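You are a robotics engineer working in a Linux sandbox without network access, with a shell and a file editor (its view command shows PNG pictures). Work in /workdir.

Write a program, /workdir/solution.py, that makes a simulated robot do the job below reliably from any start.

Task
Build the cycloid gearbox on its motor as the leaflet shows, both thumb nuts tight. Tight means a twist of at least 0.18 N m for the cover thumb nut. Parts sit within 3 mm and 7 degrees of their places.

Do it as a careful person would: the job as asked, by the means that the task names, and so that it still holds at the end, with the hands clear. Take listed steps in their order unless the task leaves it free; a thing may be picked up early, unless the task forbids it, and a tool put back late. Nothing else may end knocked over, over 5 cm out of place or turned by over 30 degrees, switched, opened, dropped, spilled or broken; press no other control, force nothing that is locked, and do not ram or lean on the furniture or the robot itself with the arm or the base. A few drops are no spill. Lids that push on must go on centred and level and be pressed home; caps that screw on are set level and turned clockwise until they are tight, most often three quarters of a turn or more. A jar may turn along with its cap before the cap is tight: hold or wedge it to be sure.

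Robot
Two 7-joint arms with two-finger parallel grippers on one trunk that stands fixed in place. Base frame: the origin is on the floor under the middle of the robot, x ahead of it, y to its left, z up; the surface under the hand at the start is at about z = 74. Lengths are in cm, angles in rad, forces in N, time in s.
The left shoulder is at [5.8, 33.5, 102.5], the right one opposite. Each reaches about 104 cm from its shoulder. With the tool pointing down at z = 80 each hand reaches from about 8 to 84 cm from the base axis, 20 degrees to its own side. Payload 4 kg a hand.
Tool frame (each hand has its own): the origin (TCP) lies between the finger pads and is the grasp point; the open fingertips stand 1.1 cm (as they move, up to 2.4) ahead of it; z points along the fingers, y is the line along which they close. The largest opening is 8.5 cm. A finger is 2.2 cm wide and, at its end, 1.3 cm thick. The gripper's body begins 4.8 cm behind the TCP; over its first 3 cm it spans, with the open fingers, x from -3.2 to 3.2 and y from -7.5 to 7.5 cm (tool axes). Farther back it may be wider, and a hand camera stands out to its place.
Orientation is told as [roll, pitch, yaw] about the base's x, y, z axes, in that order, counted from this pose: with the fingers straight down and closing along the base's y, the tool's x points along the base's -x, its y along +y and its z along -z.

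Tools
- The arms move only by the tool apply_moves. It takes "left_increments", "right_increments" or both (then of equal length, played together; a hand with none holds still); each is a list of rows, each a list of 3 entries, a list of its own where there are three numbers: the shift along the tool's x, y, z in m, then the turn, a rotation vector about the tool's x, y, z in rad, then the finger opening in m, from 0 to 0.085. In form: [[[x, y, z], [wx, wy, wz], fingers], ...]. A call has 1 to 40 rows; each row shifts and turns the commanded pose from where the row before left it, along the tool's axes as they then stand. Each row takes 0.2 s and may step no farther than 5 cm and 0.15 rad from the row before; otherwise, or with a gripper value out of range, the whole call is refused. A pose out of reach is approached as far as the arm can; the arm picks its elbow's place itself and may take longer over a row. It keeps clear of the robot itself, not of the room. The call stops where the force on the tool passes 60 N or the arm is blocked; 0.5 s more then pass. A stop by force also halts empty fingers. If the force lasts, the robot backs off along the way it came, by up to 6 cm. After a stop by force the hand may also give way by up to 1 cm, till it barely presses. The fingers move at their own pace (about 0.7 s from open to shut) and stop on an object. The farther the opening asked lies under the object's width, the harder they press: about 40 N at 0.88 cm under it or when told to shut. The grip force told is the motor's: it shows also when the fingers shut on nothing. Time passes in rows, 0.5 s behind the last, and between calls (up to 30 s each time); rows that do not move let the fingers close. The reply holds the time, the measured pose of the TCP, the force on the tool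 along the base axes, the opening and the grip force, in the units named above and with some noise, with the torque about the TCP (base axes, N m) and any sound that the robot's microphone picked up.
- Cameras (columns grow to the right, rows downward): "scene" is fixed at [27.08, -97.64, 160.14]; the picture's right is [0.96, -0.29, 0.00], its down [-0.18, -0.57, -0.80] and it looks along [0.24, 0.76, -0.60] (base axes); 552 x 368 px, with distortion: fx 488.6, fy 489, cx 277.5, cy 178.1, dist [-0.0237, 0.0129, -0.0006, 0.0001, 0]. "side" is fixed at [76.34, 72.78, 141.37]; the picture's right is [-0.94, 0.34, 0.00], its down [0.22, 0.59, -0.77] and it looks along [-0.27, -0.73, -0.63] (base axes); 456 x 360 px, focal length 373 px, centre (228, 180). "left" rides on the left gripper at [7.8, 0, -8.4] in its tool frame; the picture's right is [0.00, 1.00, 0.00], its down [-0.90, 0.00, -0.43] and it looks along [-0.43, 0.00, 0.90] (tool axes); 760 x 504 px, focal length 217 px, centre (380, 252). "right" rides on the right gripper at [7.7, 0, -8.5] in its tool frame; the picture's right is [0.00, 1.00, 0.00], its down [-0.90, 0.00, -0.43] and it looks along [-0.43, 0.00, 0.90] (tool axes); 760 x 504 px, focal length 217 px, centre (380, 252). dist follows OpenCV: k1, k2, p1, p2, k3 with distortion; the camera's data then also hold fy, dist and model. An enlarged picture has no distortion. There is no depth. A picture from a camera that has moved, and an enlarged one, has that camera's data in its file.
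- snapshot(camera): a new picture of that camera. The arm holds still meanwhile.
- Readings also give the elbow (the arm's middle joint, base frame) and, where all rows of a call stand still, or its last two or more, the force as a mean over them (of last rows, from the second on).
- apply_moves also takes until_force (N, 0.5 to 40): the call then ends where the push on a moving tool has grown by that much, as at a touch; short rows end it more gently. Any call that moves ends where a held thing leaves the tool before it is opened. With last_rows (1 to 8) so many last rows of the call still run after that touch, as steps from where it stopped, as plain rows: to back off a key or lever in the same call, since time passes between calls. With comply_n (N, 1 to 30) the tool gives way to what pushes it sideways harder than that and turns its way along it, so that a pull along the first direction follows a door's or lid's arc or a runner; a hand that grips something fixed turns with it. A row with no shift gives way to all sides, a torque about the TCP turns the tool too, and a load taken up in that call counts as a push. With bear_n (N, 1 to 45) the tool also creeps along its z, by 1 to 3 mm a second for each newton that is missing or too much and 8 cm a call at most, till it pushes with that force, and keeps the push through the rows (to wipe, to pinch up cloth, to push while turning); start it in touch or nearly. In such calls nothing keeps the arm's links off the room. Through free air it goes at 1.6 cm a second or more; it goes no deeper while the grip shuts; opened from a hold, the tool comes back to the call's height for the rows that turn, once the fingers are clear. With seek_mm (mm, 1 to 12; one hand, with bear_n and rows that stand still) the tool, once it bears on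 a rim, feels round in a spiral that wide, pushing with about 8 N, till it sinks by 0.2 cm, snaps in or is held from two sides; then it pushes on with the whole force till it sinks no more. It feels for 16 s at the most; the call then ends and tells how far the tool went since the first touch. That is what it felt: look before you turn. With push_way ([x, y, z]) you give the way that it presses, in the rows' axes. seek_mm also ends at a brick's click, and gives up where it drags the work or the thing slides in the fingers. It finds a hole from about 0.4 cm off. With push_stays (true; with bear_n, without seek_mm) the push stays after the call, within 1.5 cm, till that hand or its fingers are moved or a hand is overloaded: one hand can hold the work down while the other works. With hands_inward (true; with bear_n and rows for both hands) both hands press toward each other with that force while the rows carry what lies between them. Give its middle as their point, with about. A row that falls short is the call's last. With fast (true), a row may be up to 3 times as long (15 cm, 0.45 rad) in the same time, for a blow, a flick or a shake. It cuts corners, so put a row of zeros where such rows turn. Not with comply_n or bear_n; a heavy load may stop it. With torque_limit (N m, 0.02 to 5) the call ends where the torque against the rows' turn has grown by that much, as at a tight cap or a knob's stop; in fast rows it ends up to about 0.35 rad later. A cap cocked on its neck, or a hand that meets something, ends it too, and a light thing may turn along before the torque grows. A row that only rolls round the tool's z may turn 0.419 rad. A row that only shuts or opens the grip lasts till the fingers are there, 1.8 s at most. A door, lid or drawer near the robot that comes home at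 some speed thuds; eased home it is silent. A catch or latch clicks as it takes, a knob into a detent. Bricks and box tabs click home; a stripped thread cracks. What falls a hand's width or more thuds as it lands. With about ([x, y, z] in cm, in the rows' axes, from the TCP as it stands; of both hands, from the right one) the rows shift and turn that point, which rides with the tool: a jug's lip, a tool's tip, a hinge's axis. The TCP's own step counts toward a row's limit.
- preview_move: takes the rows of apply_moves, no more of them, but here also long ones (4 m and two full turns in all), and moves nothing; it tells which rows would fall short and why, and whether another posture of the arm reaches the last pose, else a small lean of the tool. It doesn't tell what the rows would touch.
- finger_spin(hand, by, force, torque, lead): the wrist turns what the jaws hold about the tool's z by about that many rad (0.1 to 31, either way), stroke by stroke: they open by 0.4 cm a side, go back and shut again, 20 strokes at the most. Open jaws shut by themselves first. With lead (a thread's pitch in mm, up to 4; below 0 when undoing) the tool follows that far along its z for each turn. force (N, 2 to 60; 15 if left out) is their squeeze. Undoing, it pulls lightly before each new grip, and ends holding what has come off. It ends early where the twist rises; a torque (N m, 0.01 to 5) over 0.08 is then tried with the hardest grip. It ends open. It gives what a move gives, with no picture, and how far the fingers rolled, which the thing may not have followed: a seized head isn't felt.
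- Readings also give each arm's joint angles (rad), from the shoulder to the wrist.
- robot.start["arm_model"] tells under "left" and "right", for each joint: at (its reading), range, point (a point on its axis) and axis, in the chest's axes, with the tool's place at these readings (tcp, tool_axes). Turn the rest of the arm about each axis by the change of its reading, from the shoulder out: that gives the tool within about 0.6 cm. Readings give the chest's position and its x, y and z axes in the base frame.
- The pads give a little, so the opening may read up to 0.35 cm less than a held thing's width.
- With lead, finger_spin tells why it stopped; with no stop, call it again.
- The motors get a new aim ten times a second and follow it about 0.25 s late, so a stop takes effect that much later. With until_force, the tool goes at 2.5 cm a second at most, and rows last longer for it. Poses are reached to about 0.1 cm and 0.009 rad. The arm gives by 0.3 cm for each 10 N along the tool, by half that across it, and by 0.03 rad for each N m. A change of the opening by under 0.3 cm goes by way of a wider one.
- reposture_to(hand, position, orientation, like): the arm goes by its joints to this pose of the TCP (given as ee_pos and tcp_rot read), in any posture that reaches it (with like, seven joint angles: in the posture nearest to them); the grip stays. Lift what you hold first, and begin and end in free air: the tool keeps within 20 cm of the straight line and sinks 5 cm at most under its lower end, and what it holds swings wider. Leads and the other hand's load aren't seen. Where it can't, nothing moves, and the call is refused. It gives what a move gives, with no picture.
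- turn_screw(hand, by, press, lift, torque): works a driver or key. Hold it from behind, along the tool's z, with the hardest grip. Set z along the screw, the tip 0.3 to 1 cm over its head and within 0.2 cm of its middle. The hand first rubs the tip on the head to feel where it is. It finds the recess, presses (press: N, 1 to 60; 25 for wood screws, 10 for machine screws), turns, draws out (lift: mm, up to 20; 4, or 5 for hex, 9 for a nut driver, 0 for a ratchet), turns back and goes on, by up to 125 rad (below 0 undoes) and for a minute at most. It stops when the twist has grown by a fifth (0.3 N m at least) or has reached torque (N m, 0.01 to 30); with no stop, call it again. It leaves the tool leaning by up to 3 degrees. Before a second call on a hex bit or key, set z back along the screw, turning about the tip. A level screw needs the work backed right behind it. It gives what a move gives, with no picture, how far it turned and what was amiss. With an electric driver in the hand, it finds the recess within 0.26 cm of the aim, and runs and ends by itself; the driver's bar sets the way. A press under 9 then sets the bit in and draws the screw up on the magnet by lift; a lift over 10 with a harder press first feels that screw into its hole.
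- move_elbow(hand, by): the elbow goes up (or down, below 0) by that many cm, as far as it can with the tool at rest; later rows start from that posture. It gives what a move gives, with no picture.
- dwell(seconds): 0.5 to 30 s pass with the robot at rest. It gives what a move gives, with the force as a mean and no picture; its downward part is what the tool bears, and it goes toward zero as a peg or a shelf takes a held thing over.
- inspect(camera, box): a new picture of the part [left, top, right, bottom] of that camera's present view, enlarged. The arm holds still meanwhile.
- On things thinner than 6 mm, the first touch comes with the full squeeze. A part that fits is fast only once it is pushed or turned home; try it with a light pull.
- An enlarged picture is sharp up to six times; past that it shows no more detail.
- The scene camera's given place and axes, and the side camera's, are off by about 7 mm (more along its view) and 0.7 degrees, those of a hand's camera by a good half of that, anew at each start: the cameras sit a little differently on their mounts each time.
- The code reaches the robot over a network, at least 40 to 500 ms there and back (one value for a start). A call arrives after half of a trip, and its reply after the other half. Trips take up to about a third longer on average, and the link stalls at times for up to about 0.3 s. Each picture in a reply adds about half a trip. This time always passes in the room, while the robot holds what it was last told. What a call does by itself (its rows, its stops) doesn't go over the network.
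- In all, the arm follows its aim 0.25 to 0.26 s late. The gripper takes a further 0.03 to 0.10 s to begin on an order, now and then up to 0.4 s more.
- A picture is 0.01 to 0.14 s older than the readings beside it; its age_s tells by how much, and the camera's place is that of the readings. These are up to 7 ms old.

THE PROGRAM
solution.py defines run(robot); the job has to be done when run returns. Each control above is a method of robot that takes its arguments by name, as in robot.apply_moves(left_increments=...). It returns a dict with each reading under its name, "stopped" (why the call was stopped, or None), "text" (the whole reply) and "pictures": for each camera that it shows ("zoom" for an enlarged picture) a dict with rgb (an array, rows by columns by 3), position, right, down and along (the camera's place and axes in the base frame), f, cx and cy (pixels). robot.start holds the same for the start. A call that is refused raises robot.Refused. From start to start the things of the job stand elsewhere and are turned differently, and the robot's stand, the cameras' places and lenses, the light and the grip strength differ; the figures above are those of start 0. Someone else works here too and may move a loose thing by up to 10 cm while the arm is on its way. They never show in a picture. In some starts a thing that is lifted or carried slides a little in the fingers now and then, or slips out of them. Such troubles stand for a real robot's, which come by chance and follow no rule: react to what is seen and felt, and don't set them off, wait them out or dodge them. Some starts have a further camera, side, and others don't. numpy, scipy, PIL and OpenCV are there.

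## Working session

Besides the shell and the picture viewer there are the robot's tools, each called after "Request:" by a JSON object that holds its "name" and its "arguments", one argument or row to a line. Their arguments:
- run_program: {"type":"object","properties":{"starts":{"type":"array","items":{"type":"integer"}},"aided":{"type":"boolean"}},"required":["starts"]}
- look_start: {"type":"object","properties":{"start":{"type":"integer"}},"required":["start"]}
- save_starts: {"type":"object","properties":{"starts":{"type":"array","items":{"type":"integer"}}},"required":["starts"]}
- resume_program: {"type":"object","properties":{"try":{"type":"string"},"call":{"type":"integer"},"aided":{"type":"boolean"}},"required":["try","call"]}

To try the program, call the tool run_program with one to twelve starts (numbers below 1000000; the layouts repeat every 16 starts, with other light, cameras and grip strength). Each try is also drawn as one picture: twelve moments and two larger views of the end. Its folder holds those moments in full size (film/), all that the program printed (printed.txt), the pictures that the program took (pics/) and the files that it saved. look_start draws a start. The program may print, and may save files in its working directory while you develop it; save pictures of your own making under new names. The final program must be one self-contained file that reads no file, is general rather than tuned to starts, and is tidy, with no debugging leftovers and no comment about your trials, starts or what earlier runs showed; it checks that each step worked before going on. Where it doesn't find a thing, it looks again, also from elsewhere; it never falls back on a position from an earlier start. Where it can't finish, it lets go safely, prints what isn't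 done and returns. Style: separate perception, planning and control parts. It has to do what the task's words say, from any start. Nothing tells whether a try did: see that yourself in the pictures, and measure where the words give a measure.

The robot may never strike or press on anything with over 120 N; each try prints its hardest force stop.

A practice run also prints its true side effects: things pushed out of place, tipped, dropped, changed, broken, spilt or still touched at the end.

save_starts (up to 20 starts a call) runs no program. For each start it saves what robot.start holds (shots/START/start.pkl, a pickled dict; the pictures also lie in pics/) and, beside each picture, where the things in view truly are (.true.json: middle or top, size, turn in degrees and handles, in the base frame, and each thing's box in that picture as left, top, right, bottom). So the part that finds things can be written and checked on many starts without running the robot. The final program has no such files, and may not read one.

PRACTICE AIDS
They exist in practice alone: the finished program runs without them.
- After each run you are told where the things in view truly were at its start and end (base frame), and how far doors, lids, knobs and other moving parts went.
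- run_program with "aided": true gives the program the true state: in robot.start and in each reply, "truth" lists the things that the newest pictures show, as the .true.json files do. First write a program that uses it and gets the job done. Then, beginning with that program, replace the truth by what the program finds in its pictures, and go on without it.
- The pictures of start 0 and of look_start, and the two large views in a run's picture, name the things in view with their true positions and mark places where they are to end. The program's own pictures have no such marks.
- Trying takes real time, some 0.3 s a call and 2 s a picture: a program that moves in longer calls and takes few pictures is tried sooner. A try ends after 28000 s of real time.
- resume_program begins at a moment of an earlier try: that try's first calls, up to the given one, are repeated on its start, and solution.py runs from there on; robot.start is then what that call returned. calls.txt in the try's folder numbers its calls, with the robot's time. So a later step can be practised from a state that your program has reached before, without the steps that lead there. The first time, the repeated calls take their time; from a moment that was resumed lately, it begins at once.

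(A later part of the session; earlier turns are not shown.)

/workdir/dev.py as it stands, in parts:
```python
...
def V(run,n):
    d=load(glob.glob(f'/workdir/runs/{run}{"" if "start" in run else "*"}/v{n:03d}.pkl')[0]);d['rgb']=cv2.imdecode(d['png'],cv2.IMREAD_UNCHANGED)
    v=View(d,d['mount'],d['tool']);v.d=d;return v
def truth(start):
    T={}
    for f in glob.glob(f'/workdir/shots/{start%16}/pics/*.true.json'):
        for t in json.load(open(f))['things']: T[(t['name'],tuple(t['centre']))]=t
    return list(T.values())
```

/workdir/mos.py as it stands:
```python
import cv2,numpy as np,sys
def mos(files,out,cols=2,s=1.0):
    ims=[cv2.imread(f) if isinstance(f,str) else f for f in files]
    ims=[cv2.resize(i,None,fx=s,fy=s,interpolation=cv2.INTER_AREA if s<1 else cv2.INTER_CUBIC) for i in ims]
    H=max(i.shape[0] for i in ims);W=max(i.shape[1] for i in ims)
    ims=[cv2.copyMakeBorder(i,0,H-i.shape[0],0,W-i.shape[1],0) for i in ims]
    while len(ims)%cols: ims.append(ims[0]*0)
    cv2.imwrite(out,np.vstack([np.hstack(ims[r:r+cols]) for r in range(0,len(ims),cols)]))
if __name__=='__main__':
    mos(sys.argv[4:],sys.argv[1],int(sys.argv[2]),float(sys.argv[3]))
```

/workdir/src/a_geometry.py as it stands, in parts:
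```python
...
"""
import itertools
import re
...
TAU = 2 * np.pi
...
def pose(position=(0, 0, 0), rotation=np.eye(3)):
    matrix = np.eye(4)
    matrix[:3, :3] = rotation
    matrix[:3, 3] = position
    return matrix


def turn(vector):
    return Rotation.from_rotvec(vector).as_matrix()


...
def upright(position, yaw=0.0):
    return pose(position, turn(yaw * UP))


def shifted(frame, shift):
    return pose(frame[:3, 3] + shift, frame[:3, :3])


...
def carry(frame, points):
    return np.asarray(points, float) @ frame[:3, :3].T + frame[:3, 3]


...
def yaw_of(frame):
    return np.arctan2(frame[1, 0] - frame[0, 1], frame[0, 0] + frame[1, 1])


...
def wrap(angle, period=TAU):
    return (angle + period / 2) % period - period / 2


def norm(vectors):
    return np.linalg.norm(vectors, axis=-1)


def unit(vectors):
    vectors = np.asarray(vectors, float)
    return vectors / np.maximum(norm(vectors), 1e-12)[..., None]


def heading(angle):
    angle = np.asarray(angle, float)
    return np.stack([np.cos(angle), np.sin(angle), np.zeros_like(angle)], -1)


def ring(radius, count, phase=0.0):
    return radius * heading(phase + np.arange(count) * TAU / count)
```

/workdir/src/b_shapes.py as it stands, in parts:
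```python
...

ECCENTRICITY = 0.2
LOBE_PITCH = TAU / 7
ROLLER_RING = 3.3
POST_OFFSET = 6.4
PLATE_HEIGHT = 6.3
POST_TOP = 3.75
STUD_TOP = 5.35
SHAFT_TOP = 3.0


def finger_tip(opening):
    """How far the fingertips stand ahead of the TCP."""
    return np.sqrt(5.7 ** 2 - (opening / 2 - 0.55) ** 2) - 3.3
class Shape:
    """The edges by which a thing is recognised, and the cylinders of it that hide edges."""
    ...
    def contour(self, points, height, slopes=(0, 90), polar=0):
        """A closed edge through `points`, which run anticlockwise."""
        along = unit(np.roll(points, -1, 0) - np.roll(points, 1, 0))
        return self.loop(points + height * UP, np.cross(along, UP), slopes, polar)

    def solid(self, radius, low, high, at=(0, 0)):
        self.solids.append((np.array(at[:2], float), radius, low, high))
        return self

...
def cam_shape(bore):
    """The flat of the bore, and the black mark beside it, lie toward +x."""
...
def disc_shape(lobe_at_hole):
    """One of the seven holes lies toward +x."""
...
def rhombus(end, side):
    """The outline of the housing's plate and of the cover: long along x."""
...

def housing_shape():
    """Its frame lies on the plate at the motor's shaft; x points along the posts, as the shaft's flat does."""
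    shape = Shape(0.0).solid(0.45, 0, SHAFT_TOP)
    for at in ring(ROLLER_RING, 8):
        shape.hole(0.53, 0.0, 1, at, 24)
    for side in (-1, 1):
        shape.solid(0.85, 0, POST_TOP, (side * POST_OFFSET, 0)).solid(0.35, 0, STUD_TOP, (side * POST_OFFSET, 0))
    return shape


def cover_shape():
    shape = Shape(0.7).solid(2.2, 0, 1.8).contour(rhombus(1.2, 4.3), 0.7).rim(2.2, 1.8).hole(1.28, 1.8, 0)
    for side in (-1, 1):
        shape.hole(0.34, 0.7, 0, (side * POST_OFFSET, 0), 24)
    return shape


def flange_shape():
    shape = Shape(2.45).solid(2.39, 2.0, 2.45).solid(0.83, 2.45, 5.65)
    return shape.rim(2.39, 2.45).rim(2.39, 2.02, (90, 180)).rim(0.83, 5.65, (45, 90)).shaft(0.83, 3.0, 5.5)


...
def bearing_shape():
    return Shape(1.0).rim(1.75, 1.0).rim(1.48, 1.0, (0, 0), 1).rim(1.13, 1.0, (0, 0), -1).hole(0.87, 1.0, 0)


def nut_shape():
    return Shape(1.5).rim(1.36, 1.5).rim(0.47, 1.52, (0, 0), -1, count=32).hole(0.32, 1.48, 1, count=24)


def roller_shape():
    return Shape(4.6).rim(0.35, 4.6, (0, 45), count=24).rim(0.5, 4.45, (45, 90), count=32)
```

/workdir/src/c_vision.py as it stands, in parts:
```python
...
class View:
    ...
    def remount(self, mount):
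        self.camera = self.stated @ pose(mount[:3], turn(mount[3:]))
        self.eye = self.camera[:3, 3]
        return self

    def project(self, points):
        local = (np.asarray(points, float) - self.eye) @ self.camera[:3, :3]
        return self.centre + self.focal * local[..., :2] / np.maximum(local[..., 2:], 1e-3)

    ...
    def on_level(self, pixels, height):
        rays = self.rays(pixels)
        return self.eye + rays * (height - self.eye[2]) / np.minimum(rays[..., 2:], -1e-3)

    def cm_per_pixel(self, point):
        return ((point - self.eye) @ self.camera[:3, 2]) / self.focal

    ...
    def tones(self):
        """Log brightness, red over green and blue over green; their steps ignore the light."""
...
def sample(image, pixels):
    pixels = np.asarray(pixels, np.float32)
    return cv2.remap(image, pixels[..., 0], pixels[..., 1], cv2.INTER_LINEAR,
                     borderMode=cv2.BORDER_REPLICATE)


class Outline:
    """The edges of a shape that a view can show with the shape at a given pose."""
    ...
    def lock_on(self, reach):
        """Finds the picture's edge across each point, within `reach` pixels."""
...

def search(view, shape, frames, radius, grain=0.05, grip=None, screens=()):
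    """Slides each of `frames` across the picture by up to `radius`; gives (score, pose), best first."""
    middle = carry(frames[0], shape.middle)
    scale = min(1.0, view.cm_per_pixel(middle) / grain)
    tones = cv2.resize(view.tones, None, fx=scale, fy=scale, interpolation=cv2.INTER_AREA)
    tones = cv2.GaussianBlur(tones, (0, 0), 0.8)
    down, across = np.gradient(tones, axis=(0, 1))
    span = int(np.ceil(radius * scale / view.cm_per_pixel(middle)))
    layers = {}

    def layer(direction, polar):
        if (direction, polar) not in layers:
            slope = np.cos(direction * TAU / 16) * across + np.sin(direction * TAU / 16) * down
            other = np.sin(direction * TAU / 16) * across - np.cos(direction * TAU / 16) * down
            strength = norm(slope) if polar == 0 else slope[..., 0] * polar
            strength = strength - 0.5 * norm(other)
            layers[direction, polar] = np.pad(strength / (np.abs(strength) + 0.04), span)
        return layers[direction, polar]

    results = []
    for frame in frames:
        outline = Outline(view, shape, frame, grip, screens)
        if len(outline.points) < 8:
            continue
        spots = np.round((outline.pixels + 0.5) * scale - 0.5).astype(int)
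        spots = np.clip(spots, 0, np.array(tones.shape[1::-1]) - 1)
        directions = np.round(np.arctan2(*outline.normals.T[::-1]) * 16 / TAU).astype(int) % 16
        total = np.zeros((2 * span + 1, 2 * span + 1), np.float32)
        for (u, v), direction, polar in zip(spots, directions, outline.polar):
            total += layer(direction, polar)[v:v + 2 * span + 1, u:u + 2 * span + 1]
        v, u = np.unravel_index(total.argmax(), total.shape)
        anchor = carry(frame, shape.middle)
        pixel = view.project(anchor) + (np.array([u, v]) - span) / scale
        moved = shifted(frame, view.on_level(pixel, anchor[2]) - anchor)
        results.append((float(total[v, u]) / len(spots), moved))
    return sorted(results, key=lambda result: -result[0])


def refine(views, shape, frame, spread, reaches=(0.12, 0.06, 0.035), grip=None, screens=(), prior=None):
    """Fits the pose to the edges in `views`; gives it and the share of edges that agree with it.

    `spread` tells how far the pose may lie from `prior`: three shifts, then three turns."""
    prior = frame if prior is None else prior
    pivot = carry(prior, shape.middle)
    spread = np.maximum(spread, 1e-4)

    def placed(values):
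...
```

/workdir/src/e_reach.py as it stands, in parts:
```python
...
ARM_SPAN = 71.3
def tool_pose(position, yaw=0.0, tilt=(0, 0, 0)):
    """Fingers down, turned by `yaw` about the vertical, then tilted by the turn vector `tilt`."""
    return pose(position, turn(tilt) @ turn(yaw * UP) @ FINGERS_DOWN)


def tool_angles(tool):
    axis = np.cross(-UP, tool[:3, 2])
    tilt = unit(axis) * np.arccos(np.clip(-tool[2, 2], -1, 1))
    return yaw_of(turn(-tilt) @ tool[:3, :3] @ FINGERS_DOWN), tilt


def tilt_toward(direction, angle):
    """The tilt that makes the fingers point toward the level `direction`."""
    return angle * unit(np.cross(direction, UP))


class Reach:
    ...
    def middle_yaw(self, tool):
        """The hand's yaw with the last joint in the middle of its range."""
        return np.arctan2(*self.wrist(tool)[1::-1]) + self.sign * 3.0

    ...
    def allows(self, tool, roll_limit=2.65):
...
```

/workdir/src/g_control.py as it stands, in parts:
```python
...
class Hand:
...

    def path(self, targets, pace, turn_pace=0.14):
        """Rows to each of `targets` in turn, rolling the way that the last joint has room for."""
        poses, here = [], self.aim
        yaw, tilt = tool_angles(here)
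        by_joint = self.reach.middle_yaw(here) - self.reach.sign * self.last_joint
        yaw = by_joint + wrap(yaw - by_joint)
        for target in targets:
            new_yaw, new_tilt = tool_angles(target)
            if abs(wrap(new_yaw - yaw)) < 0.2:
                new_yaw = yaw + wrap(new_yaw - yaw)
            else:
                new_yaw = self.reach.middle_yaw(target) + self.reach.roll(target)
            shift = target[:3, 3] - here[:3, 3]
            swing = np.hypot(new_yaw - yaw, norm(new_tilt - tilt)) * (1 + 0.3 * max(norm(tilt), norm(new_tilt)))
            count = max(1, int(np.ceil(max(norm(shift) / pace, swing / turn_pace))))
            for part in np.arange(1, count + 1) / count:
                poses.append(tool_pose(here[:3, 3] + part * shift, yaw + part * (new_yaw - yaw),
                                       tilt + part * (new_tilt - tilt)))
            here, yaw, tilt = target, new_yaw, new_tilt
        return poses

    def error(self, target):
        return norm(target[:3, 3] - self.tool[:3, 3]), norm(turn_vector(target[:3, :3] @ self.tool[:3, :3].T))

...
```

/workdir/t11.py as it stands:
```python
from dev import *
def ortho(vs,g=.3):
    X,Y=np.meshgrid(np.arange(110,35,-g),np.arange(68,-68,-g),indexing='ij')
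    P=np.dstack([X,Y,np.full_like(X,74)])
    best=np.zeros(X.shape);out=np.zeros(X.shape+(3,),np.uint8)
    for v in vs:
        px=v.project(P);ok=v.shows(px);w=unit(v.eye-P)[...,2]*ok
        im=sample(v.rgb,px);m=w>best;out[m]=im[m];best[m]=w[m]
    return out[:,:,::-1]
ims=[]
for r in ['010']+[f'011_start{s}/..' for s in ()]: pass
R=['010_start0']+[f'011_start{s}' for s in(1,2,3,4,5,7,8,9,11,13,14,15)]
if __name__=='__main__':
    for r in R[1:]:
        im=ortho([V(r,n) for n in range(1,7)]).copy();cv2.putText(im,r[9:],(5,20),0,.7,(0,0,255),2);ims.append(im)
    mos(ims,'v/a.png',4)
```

View /workdir/v/a.png

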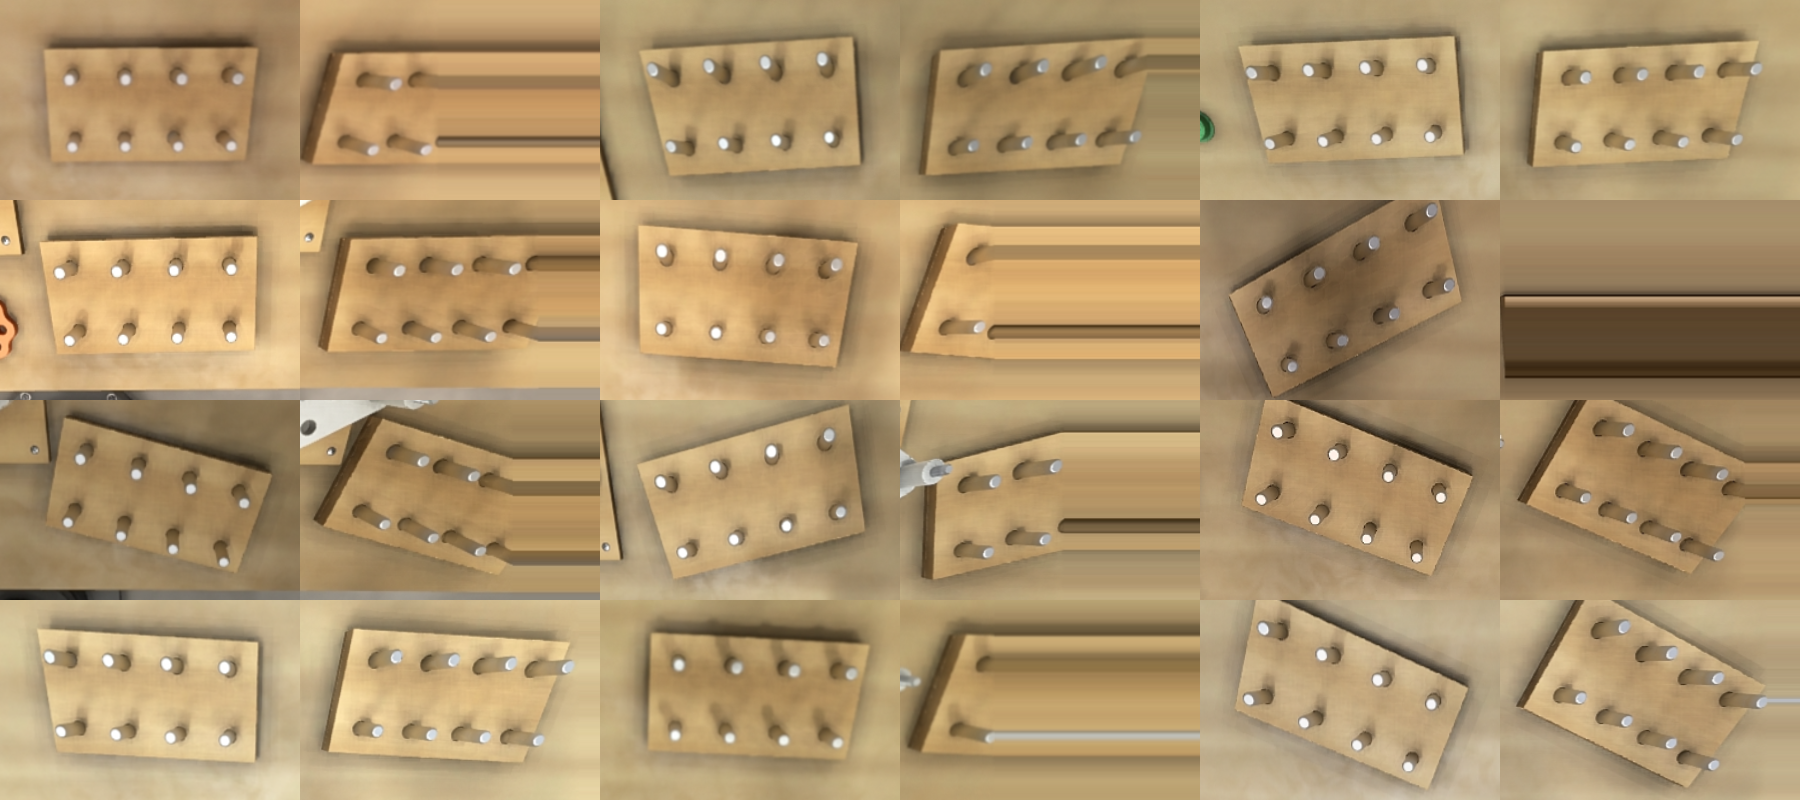

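```bash
cd /workdir && python3 - <<'E'
s=open('src/b_shapes.py').read()
s=s.replace('''SHAFT_TOP = 3.0
''','''SHAFT_TOP = 3.0
ROLLER_LENGTH = 4.6
RACK_FLOOR = 0.6
RACK_SLOTS = np.array([[x, y, RACK_FLOOR] for x in (-6.3, -2.1, 2.1, 6.3) for y in (-2.5, 2.5)])
''')
s=s.replace('''    shape = Shape(0.0).solid(0.45, 0, SHAFT_TOP)
    for at in ring(ROLLER_RING, 8):''','''    shape = Shape(0.0).solid(0.45, 0, SHAFT_TOP)
    if outline:
        shape.contour(rhombus(1.2, 4.3), 0.0)
    for at in ring(ROLLER_RING, 8):''').replace('def housing_shape():','def housing_shape(outline=False):')
s=s.rstrip('\n')+'''


class Kind:
    """A sort of part. `body` lists its cylinders as (x, radius, low, high); it looks the same after a
    turn by `period`. The fingers take it by its `width`, with their tips `tip` over its foot."""

    def __init__(self, name, colour, shape, body, period, width, tip):
        self.name, self.colour, self.shape, self.body = name, colour, shape, body
        self.period, self.width, self.tip = period, width, tip
        self.height = max(high for _, _, _, high in body)
        self.radius = max(abs(x) + radius for x, radius, _, _ in body)

    def yaws(self, step):
        """Turns that cover all ways in which it can stand."""
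        return np.linspace(0, self.period, max(1, int(round(self.period / step))), endpoint=False)


def rhombus_body(low, high):
    return [(x, 4.3 - 3.1 * abs(x) / POST_OFFSET, low, high) for x in np.linspace(-POST_OFFSET, POST_OFFSET, 7)]


CAM_BODY = [(0, 1.1, 0, 1.2), (0, 1.3, 0, 0.15)]
YELLOW_CAM = Kind("yellow cam", "yellow", cam_shape(-ECCENTRICITY), CAM_BODY, TAU, 2.2, 0.35)
GREEN_CAM = Kind("green cam", "green", cam_shape(ECCENTRICITY), CAM_BODY, TAU, 2.2, 0.35)
ORANGE_DISC = Kind("orange disc", "orange", disc_shape(True), [(0, 2.95, 0, 1)], LOBE_PITCH, 5.6, 0.25)
BLUE_DISC = Kind("blue disc", "blue", disc_shape(False), [(0, 2.95, 0, 1)], LOBE_PITCH, 5.6, 0.25)
ROLLER = Kind("roller", "grey", roller_shape(), [(0, 0.5, 0, ROLLER_LENGTH)], 0, 1.0, 3.3)
FLANGE = Kind("flange", "red", flange_shape(), [(0, 2.4, 0, 2.45), (0, 0.85, 2.45, 5.8)], LOBE_PITCH, 1.66, 3.6)
BEARING = Kind("bearing", "grey", bearing_shape(), [(0, 1.75, 0, 1)], 0, 3.5, 0.3)
COVER = Kind("cover", "grey", cover_shape(), rhombus_body(0, 0.7) + [(0, 2.2, 0.7, 1.8)], np.pi, 4.4, 0.95)
NUT = Kind("thumb nut", "grey", nut_shape(), [(0, 1.4, 0, 1.5)], 0, 2.8, 0.3)
HOUSING = Kind("housing", "grey", housing_shape(True), rhombus_body(-PLATE_HEIGHT, 0) + [(0, 0.4, 0, SHAFT_TOP)]
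               + [(x, radius, 0, top) for x in (-POST_OFFSET, POST_OFFSET)
                  for radius, top in ((0.8, POST_TOP), (0.3, STUD_TOP))], np.pi, 0, 0)


'''
open('src/b_shapes.py','w').write(s)
E
cat > src/d_survey.py <<'E'
# ======================================================================================
# Perception: finding the things on the bench
# ======================================================================================

HUES = {"green": (-0.98, -0.2), "yellow": (0.04, -1.0), "orange": (0.92, -0.39), "red": (0.94, 0.35),
        "grey": (-0.47, 0.88)}


class TopView(View):
    """A view as its camera would take it looking straight down, with colours told from the wood's."""

    def __init__(self, view, table, grain=0.1, span=42):
        size = np.array(view.rgb.shape[1::-1])
        corners = view.on_level(np.array([[0, 0], [1, 0], [0, 1], [1, 1]]) * size, table)[:, :2]
        low, high = np.maximum(corners.min(0), view.eye[:2] - span), np.minimum(corners.max(0), view.eye[:2] + span)
        x, y = np.meshgrid(np.arange(low[0], high[0], grain), np.arange(high[1], low[1], -grain))
        ground = np.dstack([x, y, np.full_like(x, table)])
        pixels = view.project(ground)
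        shrink = max(view.cm_per_pixel(ground[len(x) // 2, x.shape[1] // 2]), 1e-3) / grain
        super().__init__(dict(rgb=sample(cv2.GaussianBlur(view.rgb, (0, 0), max(0.1, 0.4 / shrink - 0.3)), pixels),
                              f=(view.eye[2] - table) / grain, cx=(view.eye[0] - low[0]) / grain + 0.5,
                              cy=(high[1] - view.eye[1]) / grain + 0.5, position=view.eye,
                              right=[1, 0, 0], down=[0, -1, 0], along=[0, 0, -1]))
        self.table, self.grain, self.valid = table, grain, view.shows(pixels)
        seen = self.tones[self.valid][::7]
        wood = np.median(seen, 0)
        for _ in range(3):
            wood = np.median(seen[np.argsort(norm((seen - wood)[:, 1:]))[:len(seen) // 2]], 0)
        self.colours = self.tones - wood
        self.wood = self.valid & (norm(self.colours[..., 1:]) < 0.115) & (self.colours[..., 0] > -0.8)

    def shows(self, pixels, border=2):
        spots = np.clip(np.round(pixels).astype(int), 0, np.array(self.valid.shape[::-1]) - 1)
        return super().shows(pixels, border) & self.valid[spots[..., 1], spots[..., 0]]

    def patches(self):
        """Each patch that is not wood: colour, area, middle pixel, and the share of wood around it."""
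        chroma = self.colours[..., 1:]
        hue = (chroma @ np.array(list(HUES.values())).T).argmax(-1)
        for number, colour in enumerate(HUES):
            mask = self.valid & (hue == number) & (norm(chroma) > (0.115 if colour == "grey" else 0.2))
            count, labels, boxes, middles = cv2.connectedComponentsWithStats(mask.astype(np.uint8))
            for label in np.flatnonzero(boxes[1:, 4] * self.grain ** 2 > 0.15) + 1:
                left, top, width, height, area = boxes[label]
                window = np.s_[max(0, top - 9):top + height + 9, max(0, left - 9):left + width + 9]
                inside = (labels[window] == label).astype(np.uint8)
                around = cv2.dilate(inside, np.ones((17, 17))) > cv2.dilate(inside, np.ones((7, 7)))
                vivid = np.percentile(norm(chroma[window][inside > 0]), 80)
                yield Patch("blue" if colour == "grey" and vivid > 0.38 else colour, area * self.grain ** 2,
                            middles[label], self.grain * max(width, height),
                            self.wood[window][around].mean() if around.any() else 0.0)


Patch = collections.namedtuple("Patch", "colour area middle length wood")
Sighting = collections.namedtuple("Sighting", "score kind frame")
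PATCH_AREAS = {YELLOW_CAM: (1.5, 10), GREEN_CAM: (1.5, 10), ORANGE_DISC: (6, 36), BLUE_DISC: (6, 160),
               FLANGE: (9, 45), BEARING: (1.5, 18), NUT: (2, 14), COVER: (40, 300), HOUSING: (40, 300)}


def sightings(top, kinds):
    """Tries the shape of each kind on each patch of its colour and size."""
    found = []
    for patch in top.patches():
        for kind in kinds:
            least, most = PATCH_AREAS[kind]
            if patch.colour != kind.colour or not least < patch.area < most or patch.wood < 0.25:
                continue
            foot = top.table + (PLATE_HEIGHT if kind is HOUSING else 0)
            middle = top.on_level(patch.middle, foot + kind.shape.middle[2]) - kind.shape.middle
            frames = [upright(middle, yaw) for yaw in kind.yaws(0.25 / kind.radius)]
            radius = 1.2 + max(0.0, patch.length / 2 - 0.7 * kind.radius) * (kind.radius > 2.5)
            found += [Sighting(score, kind, frame) for score, frame in search(top, kind.shape, frames, radius, 0.1)[:1]]
    return found


def roller_tops(top, height):
    return [top.on_level(patch.middle, height) for patch in top.patches()
            if patch.colour == "grey" and patch.area < 2.0 and patch.wood > 0.6]


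def fit_rack(tops, table):
    """The pose of the rack whose slots lie under most of `tops`, and how many slots those are."""
    tops, slots = np.reshape(tops, (-1, 3))[:, :2] @ [1, 1j], RACK_SLOTS[:, :2] @ [1, 1j]
    best = None, 0, 0
    for first, second in itertools.permutations(tops, 2):
        for one, other in ((0, 6), (0, 4), (2, 6)):
            spin = (second - first) / (slots[other] - slots[one])
            if abs(abs(spin) - 1) < 0.08:
                gaps = np.abs((slots - slots[one])[:, None] * spin + first - tops)
                near = gaps.min(1) < 0.8
                merit = near.sum() - 0.1 * gaps.min(1)[near].sum()
                if merit > best[2]:
                    best = (slots[near], tops[gaps.argmin(1)[near]]), near.sum(), merit
    if best[0] is None:
        return None, 0
    model, seen = best[0]
    yaw = np.angle(np.sum((seen - seen.mean()) * np.conj(model - model.mean())))
    middle = seen.mean() - model.mean() * np.exp(1j * yaw)
    return upright([middle.real, middle.imag, table], yaw), best[1]


E
sed -i 's/^import itertools/import collections\nimport itertools/' src/a_geometry.py
sed -i 's/\[a-g\]_/[a-h]_/' dev.py
cat > t14.py <<'E'
from dev import *
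from t11 import R
import time
N={'yellow cam':YELLOW_CAM,'green cam':GREEN_CAM,'orange lobed disc':ORANGE_DISC,'blue lobed disc':BLUE_DISC,'output flange':FLANGE,'ball bearing':BEARING,'gearbox cover':COVER,'cover thumb nut':NUT}
for r in R:
    s=int(r[9:]);t0=time.time();S=[];tops=[]
    for n in range(1,7):
        top=TopView(V(r,n),74.)
        S+=sightings(top,list(PATCH_AREAS));tops+=roller_tops(top,79.2)
    rack,cnt=fit_rack(tops,74)
    T=truth(s);c=np.mean([o['centre'] for o in T if o['name']=='ring roller'],0)
    line=f'{s} {time.time()-t0:.0f}s rack{cnt} {norm((rack[:3,3]-c)[:2]):.1f}|'
    for name,k in list(N.items())+[('h',HOUSING)]:
        L=sorted([x for x in S if x.kind is k],key=lambda x:-x.score);U=[]
        for x in L:
            if all(norm(x.frame[:2,3]-u.frame[:2,3])>2 for u in U): U.append(x)
        m=2 if k is NUT else 1
        line+=f' {k.name[:3]} '+'/'.join('%d'%(100*u.score) for u in U[:m+1])
        if k is HOUSING: line+=f' {U[0].frame[:2,3].round(0)} {np.degrees(yaw_of(U[0].frame))%180:.0f}';continue
        o=[o for o in T if o['name']==name][0]
        e=min([norm(u.frame[:2,3]-o['centre'][:2]) for u in U[:m]]+[99])
        if e>1: line+=f'(!{e:.1f})'
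    print(line)
E
python3 t14.py
```

```text
Still running in the background as job /tmp/bash_jobs.1000/bfbecb6d21e6 (pid 2292).
```

```bash
cat /tmp/bash_jobs.1000/bfbecb6d21e6/stdout /tmp/bash_jobs.1000/bfbecb6d21e6/stderr; kill -- -$(cat /tmp/bash_jobs.1000/bfbecb6d21e6/pid); cd /workdir; cat > t15.py <<'E'
from dev import *
import time
for n in range(1,7):
    t0=time.time();top=TopView(V('010',n),74.);t1=time.time();P=list(top.patches());t2=time.time()
    print(top.rgb.shape,round(t1-t0,2),round(t2-t1,2),len(P),len(roller_tops(top,79.2)),[(p.colour[:3],round(p.area,1),round(p.wood,1)) for p in P if p.area>1.5 and p.wood>.25],flush=True)
    S=sightings(top,list(PATCH_AREAS));print(round(time.time()-t2,1),[(x.kind.name[:3],round(x.score,2)) for x in S],flush=True)
E
timeout 200 python3 t15.py | sed 's/np.float64//g'
```

```text
(840, 460, 3) 0.21 0.16 17 11 [('gre', (6.8), (1.0)), ('yel', (5.1), (0.6)), ('gre', (722.9), (0.5)), ('gre', (104.6), (0.7)), ('gre', (10.0), (1.0)), ('gre', (60.5), (1.0))]
14.8 [('gre', 0.59), ('yel', 0.55), ('cov', 0.31), ('hou', 0.74), ('bea', 0.8), ('thu', 0.37), ('cov', 0.64), ('hou', 0.17)]
(840, 458, 3) 0.19 0.14 13 2 [('yel', (7.4), (1.0)), ('gre', (325.2), (0.6)), ('gre', (22.1), (0.9)), ('gre', (11.6), (1.0)), ('gre', (94.1), (1.0)), ('gre', (573.7), (0.6))]
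10.0 [('yel', 0.6), ('bea', 0.77), ('thu', 0.38), ('cov', 0.69), ('hou', 0.15)]
(840, 715, 3) 0.26 0.24 31 2 [('yel', (5.2), (1.0)), ('ora', (11.3), (0.6)), ('blu', (19.4), (0.6)), ('gre', (7.0), (1.0)), ('gre', (892.1), (0.5)), ('gre', (6.4), (1.0)), ('gre', (25.4), (0.9)), ('gre', (88.2), (0.9))]
22.2 [('yel', 0.6), ('ora', 0.61), ('blu', 0.63), ('bea', 0.5), ('thu', 0.63), ('bea', 0.54), ('thu', 0.53), ('cov', 0.7), ('hou', 0.17)]
(760, 730, 3) 0.23 0.19 20 6 [('gre', (6.3), (1.0)), ('yel', (6.0), (1.0)), ('ora', (18.9), (1.0)), ('gre', (662.7), (0.4)), ('blu', (30.7), (1.0)), ('gre', (6.3), (1.0)), ('gre', (124.0), (1.0)), ('gre', (12.0), (0.4)), ('gre', (9.3), (1.0)), ('gre', (91.5), (0.9))]
34.6 [('gre', 0.58), ('yel', 0.64), ('ora', 0.73), ('blu', 0.82), ('bea', 0.53), ('thu', 0.58), ('cov', 0.27), ('hou', 0.8), ('bea', 0.1), ('thu', 0.17), ('bea', 0.71), ('thu', 0.33), ('cov', 0.71), ('hou', 0.15)]
(840, 459, 3) 0.12 0.12 8 2 [('ora', (26.4), (1.0)), ('red', (21.8), (1.0)), ('gre', (614.0), (0.7)), ('blu', (31.4), (1.0)), ('gre', (6.0), (1.0))]
6.8 [('ora', 0.78), ('fla', 0.65), ('blu', 0.77), ('bea', 0.5), ('thu', 0.58)]
(840, 452, 3) 0.18 0.15 15 1 [('yel', (7.1), (0.7)), ('red', (7.8), (0.7)), ('gre', (22.9), (0.5)), ('gre', (36.3), (1.0)), ('gre', (5.7), (1.0)), ('gre', (225.4), (0.6))]
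10.4 [('yel', 0.58), ('bea', 0.52), ('thu', 0.64), ('cov', 0.31), ('hou', 0.16)]
```

```bash
cd /workdir && python3 - <<'E'
s=open('src/c_vision.py').read()
a=s.index('def search(');b=s.index('def refine(')
s=s[:a]+'''def search(view, shape, frames, radius, grain=0.05, grip=None, screens=()):
    """Slides each of `frames` across the picture by up to `radius`; gives (score, pose), best first."""
    outlines = [(frame, Outline(view, shape, frame, grip, screens)) for frame in frames]
    outlines = [(frame, outline) for frame, outline in outlines if len(outline.points) >= 8]
    if not outlines:
        return []
    resolution = view.cm_per_pixel(carry(frames[0], shape.middle))
    pixels = np.vstack([outline.pixels for _, outline in outlines])
    low = np.maximum(pixels.min(0) - radius / resolution - 8, 0).astype(int)
    high = (pixels.max(0) + radius / resolution + 9).astype(int)
    scale = min(1.0, resolution / grain)
    tones = cv2.resize(view.tones[low[1]:high[1], low[0]:high[0]], None, fx=scale, fy=scale,
                       interpolation=cv2.INTER_AREA)
    down, across = np.gradient(cv2.GaussianBlur(tones, (0, 0), 0.8), axis=(0, 1))
    span = int(np.ceil(radius * scale / resolution))

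    @functools.lru_cache(None)
    def layer(direction, polar):
        cos, sin = np.float32(heading(direction * TAU / 16)[:2])
        slope = cos * across + sin * down
        strength = (norm(slope) if polar == 0 else slope[..., 0] * polar) - 0.5 * norm(sin * across - cos * down)
        return np.pad(strength / (np.abs(strength) + 0.04), span)

    results = []
    for frame, outline in outlines:
        spots = np.round((outline.pixels - low + 0.5) * scale - 0.5).astype(int)
        spots = np.clip(spots, 0, np.array(tones.shape[1::-1]) - 1)
        directions = np.round(np.arctan2(*outline.normals.T[::-1]) * 16 / TAU).astype(int) % 16
        total = np.zeros((2 * span + 1, 2 * span + 1), np.float32)
        for (u, v), direction, polar in zip(spots.tolist(), directions.tolist(), outline.polar.tolist()):
            total += layer(direction, polar)[v:v + 2 * span + 1, u:u + 2 * span + 1]
        v, u = np.unravel_index(total.argmax(), total.shape)
        anchor = carry(frame, shape.middle)
        pixel = view.project(anchor) + (np.array([u, v]) - span) / scale
        moved = shifted(frame, view.on_level(pixel, anchor[2]) - anchor)
        results.append((float(total[v, u]) / len(spots), moved))
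    return sorted(results, key=lambda result: -result[0])


'''+s[b:]
open('src/c_vision.py','w').write(s)
s=open('src/d_survey.py').read()
a=s.index('PATCH_AREAS = ');b=s.index('def roller_tops')
s=s[:a]+'''PATCH_AREAS = {YELLOW_CAM: (2.5, 10), GREEN_CAM: (2.5, 10), ORANGE_DISC: (10, 36), BLUE_DISC: (14, 160),
               FLANGE: (12, 45), BEARING: (6, 16), NUT: (3, 11), COVER: (55, 300), HOUSING: (55, 300)}


def sightings(top):
    """Tries the shape of each kind on each patch of its colour and size."""
    found = []
    for patch, (kind, (least, most)) in itertools.product(top.patches, PATCH_AREAS.items()):
        if patch.colour == kind.colour and least < patch.area < most and patch.wood > 0.25:
            foot = top.table + (PLATE_HEIGHT if kind is HOUSING else 0)
            middle = top.on_level(patch.middle, foot + kind.shape.middle[2]) - kind.shape.middle
            frames = [upright(middle, yaw) for yaw in kind.yaws(0.3 / kind.radius)]
            radius = 1.2 + max(0.0, patch.length / 2 - 0.7 * kind.radius) * (kind.radius > 2.5)
            found += [Sighting(score, kind, frame) for score, frame in search(top, kind.shape, frames, radius, 0.1)[:1]]
    return found


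'''+s[b:]
s=s.replace('    def patches(self):','    @functools.cached_property\n    def patches(self):').replace('in top.patches()','in top.patches')
s=s.replace('''        chroma = self.colours[..., 1:]
        hue =''','''        patches, chroma = [], self.colours[..., 1:]
        hue =''').replace('''                yield Patch("blue" if colour == "grey" and vivid > 0.38 else colour, area * self.grain ** 2,
                            middles[label], self.grain * max(width, height),
                            self.wood[window][around].mean() if around.any() else 0.0)
''','''                patches.append(Patch("blue" if colour == "grey" and vivid > 0.38 else colour, area * self.grain ** 2,
                                     middles[label], self.grain * max(width, height),
                                     self.wood[window][around].mean() if around.any() else 0.0))
        return patches
''')
open('src/d_survey.py','w').write(s)
E
sed -i 's/^import itertools/import functools\nimport itertools/' src/a_geometry.py
sed -i 's/sightings(top,list(PATCH_AREAS))/sightings(top)/; s/print(line)/print(line,flush=True)/' t14.py; timeout 500 python3 t14.py
```

```text
0 12s rack8 0.2| yel 63 gre 58 ora 77 blu 80 fla 64 bea 80/54 cov 70/31 thu 61/58/37 hou 80/16 [59. -6.] 90
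1 20s rack8 0.7| yel 57 gre 60(!1.0) ora 72 blu 77 fla 71 bea 76/52 cov 69/32 thu 58/55/32 hou 77/22 [ 63. -12.] 90
2 19s rack8 0.3| yel 62 gre 58 ora 74 blu 76 fla 64 bea 71/45 cov 69/34 thu 60/56/33 hou 77/22 [63. -1.] 90
3 18s rack8 0.3| yel 60 gre 61 ora 77 blu 81 fla 71 bea 79/54 cov 72/34 thu 61/61/39 hou 78/27 [64.  4.] 90
4 16s rack8 0.1| yel 64 gre 66 ora 77 blu 81 fla 74 bea 80/54 cov 71/35 thu 64/55/33 hou 79/20 [ 63. -11.] 90
5 16s rack8 0.4| yel 59 gre 61 ora 72 blu 78 fla 70(!1.2) bea 73/52 cov 72/32 thu 61/59/35 hou 77/21 [ 63. -11.] 90
7 27s rack8 0.2| yel 65 gre 62 ora 80 blu 82 fla 72/29 bea 76/55 cov 72/31 thu 59/58/39 hou 81/22 [ 69. -16.] 90
8 17s rack8 0.6| yel 64 gre 62 ora 79 blu 77 fla 70 bea 80/53 cov 71/36 thu 61/58/38 hou 80/16 [ 58. -16.] 90
9 12s rack8 0.3| yel 65 gre 61 ora 74 blu 81 fla 75 bea 71/54 cov 69/35 thu 59/58/33 hou 79/17 [ 63. -11.] 90
11 8s rack8 0.6| yel 60 gre 63 ora 78 blu 83 fla 73 bea 82/55 cov 71/29 thu 59/58/37 hou 81/19 [59. -6.] 90
13 13s rack8 0.1| yel 61 gre 63 ora 78 blu 78 fla 66 bea 77/51 cov 73/33 thu 61/58/39 hou 75/28 [63.  4.] 90
14 15s rack8 0.5| yel 62 gre 57 ora 74 blu 82 fla 72 bea 78/52 cov 70/28 thu 61/58/37 hou 77/16 [ 58. -17.] 90
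15 13s rack8 0.2| yel 61 gre 62 ora 78 blu 77 fla 68 bea 79/53 cov 73/29 thu 61/59/38 hou 78/24 [64. -1.] 90
```

```bash
cd /workdir && python3 - <<'E'
s=open('src/c_vision.py').read()
s=s.rstrip('\n')+'''


def calibrate(views, shape, frame):
    """Fits the camera's mount and the pose of a level shape to many views of it.

    Gives both, and the typical miss in pixels."""
    outlines = []
    for view in views:
        for _, start in search(view, shape, [frame], 2.0):
            fitted, agreement = refine([view], shape, start, (0.5, 0.5, 0.5, 0, 0, 0.04), (0.2, 0.1, 0.05))
            if agreement > 0.3:
                outlines.append(Outline(view, shape, fitted).lock_on(2.5))
    if len(outlines) < 5:
        return np.zeros(6), frame, np.inf

    def misses(values):
        for outline in outlines:
            outline.view.remount(values[:6])
        terms = [outline.weights * outline.misses(upright(values[6:9], values[9])) for outline in outlines]
        return np.concatenate(terms + [values[:6] / np.repeat([1.0, 0.015], 3)])

    values = np.r_[np.zeros(6), frame[:3, 3], yaw_of(frame)]
    for width in (5.0, 0.7):
        values = least_squares(misses, values, loss="soft_l1", f_scale=width, x_scale="jac").x
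    return values[:6], upright(values[6:9], values[9]), float(np.median(np.abs(misses(values))))


'''
open('src/c_vision.py','w').write(s)
s=open('src/d_survey.py').read()
s=s.replace('''            found += [Sighting(score, kind, frame) for score, frame in search(top, kind.shape, frames, radius, 0.1)[:1]]
    return found
''','''            found += [Sighting(score, kind, frame) for score, frame in search(top, kind.shape, frames, radius, 0.1)[:1]
                      if score > (0.62 if kind is BEARING else 0.46)]
    return sorted(found, key=lambda sighting: -sighting.score)
''')
s=s.rstrip('\n')+'''


class Thing:
    def __init__(self, kind, frame):
        self.kind, self.frame = kind, frame


class Bench:
    """What is known of the bench: the housing, the rack, the loose things and the bare wood."""

    CELL = 0.5
    GRID = np.dstack(np.meshgrid(np.arange(30, 115, CELL), np.arange(-75, 75, CELL), indexing="ij"))

    def __init__(self):
        self.table = TABLE_HEIGHT
        self.housing = self.rack = None
        self.loose, self.fitted = [], []
        self.wood = np.zeros(self.GRID.shape[:2], bool)

    def take_in(self, views):
        """Updates the bench from wide views; gives the loose things that they show."""
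        tops = [TopView(view, self.table) for view in views]
        found = sorted((sighting for top in tops for sighting in sightings(top)), key=lambda s: -s.score)
        if self.housing is None:
            self.housing = next((sighting.frame for sighting in found if sighting.kind is HOUSING), None)
        if self.rack is None:
            self.find_rack(tops)
        ground = np.dstack([self.GRID, np.full(self.GRID.shape[:2], self.table)])
        for top in tops:
            pixels = top.project(ground)
            self.wood |= top.shows(pixels) & (sample(top.wood.astype(np.float32), pixels) > 0.99)
        seen = []
        for _, kind, frame in found:
            distinct = all(distance(frame, thing.frame) > kind.radius + 0.5 for thing in seen if thing.kind is kind)
            room = KIT.count(kind) - sum(thing.kind is kind for thing in seen + self.fitted)
            if distinct and room > 0 and (self.housing is None or distance(frame, self.housing) > 5.0):
                seen.append(self.note(kind, frame, seen))
        return seen

    def note(self, kind, frame, taken):
        """Files a sighting under the thing that it shows, which may be a new one."""
        others = [thing for thing in self.loose if thing.kind is kind and thing not in taken]
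        thing = min(others, key=lambda other: distance(other.frame, frame), default=None)
        unknown = KIT.count(kind) - sum(other.kind is kind for other in self.loose + self.fitted)
        if thing is None or (unknown > 0 and distance(thing.frame, frame) > 3.0):
            thing = Thing(kind, frame)
            self.loose.append(thing)
        thing.frame = frame
        return thing

    def find_rack(self, tops):
        level = self.table + RACK_FLOOR + ROLLER_LENGTH
        rack, count = max((fit_rack(roller_tops(top, level), self.table) for top in tops), key=lambda fit: fit[1])
        if count >= 6:
            self.rack = rack
            self.loose += [Thing(ROLLER, rack @ pose(slot)) for slot in RACK_SLOTS]

    def missing(self):
        """The names of what has not been seen."""
        known = collections.Counter(thing.kind for thing in self.loose + self.fitted)
        return [kind.name for kind in collections.Counter(KIT) - known] + [HOUSING.name] * (self.housing is None)


'''
open('src/d_survey.py','w').write(s)
s=open('src/b_shapes.py').read()
s=s.rstrip('\n')+'''
KIT = [YELLOW_CAM, ORANGE_DISC, GREEN_CAM, BLUE_DISC] + 8 * [ROLLER] + [FLANGE, BEARING, COVER, NUT, NUT]


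'''
s=s.replace('ECCENTRICITY = 0.2','TABLE_HEIGHT = 74.0\nECCENTRICITY = 0.2')
open('src/b_shapes.py','w').write(s)
s=open('src/a_geometry.py').read()
s=s.replace('''def heading(''','''def distance(one, other):
    """How far two poses lie apart, seen from above."""
    return norm(one[:2, 3] - other[:2, 3])


def heading(''')
open('src/a_geometry.py','w').write(s)
s=open('src/e_reach.py').read()
s=s.rstrip('\n')+'''

    def drawn_in(self, tool):
        """`tool`, drawn toward the shoulder as far as it must be to lie within reach."""
        wrist = self.wrist(tool)
        excess = norm(wrist[:2]) - np.sqrt(max((ARM_SPAN - 0.1) ** 2 - wrist[2] ** 2, 1.0))
        return shifted(tool, -max(0.0, excess) * unit(wrist * [1, 1, 0]))

    def vantages(self, point, spot, rolls=(0.0,), lean=(0, 0, 0)):
        """Poses within reach that have `point` at `spot` of the tool's frame; the least tilted first."""
        bearing = self.bearing(point)
        for tilt, roll in itertools.product(np.arange(0, 0.8, 0.05), rolls):
            tool = tool_pose((0, 0, 0), bearing + 3.0 * self.sign + roll, lean + tilt_toward(heading(bearing), tilt))
            tool = shifted(tool, point - carry(tool, spot))
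            if self.allows(tool):
                yield tool

    def between(self, start, end, yaw, pace, turn_pace=0.14):
        """Poses from `start`, where the hand's yaw is `yaw`, to `end`; and its yaw there.

        The hand rolls the way round that the last joint has room for."""
        tilt, (new_yaw, new_tilt) = tool_angles(start)[1], tool_angles(end)
        if abs(wrap(new_yaw - yaw)) < 0.2:
            new_yaw = yaw + wrap(new_yaw - yaw)
        else:
            new_yaw = self.middle_yaw(end) + self.roll(end)
        shift = end[:3, 3] - start[:3, 3]
        swing = np.hypot(new_yaw - yaw, norm(new_tilt - tilt)) * (1 + 0.3 * max(norm(tilt), norm(new_tilt)))
        count = max(1, int(np.ceil(max(norm(shift) / pace, swing / turn_pace))))
        return [tool_pose(start[:3, 3] + part * shift, yaw + part * (new_yaw - yaw), tilt + part * (new_tilt - tilt))
                for part in np.arange(1, count + 1) / count], new_yaw


'''
open('src/e_reach.py','w').write(s)
s=open('src/g_control.py').read()
a=s.index('    def path(');b=s.index('    def error(')
s=s[:a]+'''    def path(self, targets, pace, turn_pace=0.14):
        """Rows to each of `targets` in turn."""
        by_joint = self.reach.middle_yaw(self.aim) - self.reach.sign * self.last_joint
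        poses, yaw = [], by_joint + wrap(tool_angles(self.aim)[0] - by_joint)
        for start, end in zip([self.aim, *targets], targets):
            leg, yaw = self.reach.between(start, end, yaw, pace, turn_pace)
            poses += leg
        return poses

'''+s[b:]
open('src/g_control.py','w').write(s)
E
grep -n "by_joint" src/g_control.py; grep -n "" runs/011_start1/calls.txt | head -30; cat runs/011_start1/printed.txt
```

```text
56:        by_joint = self.reach.middle_yaw(self.aim) - self.reach.sign * self.last_joint
57:        poses, yaw = [], by_joint + wrap(tool_angles(self.aim)[0] - by_joint)
1:1 7.2 s reposture_to
2:2 14.3 s reposture_to
3:3 16.0 s apply_moves
4:4 16.1 s inspect
5:5 17.6 s apply_moves
6:6 18.7 s dwell
7:7 19.4 s apply_moves
8:8 19.5 s inspect
9:9 21.6 s apply_moves
10:10 21.7 s inspect
11:11 23.3 s apply_moves
12:12 23.4 s inspect
13:13 27.0 s apply_moves
14:14 28.6 s apply_moves
15:15 28.6 s inspect
16:16 30.9 s apply_moves
17:17 31.9 s dwell
18:18 33.5 s apply_moves
19:19 33.5 s inspect
20:20 36.6 s apply_moves
21:21 37.6 s dwell
22:22 39.2 s apply_moves
[-0.71, 0.023, -0.424, 1.728, 0.01, 1.395, 0.281]
[-0.372, 0.014, -0.075, 1.738, 0.0, 1.391, 0.298]
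```

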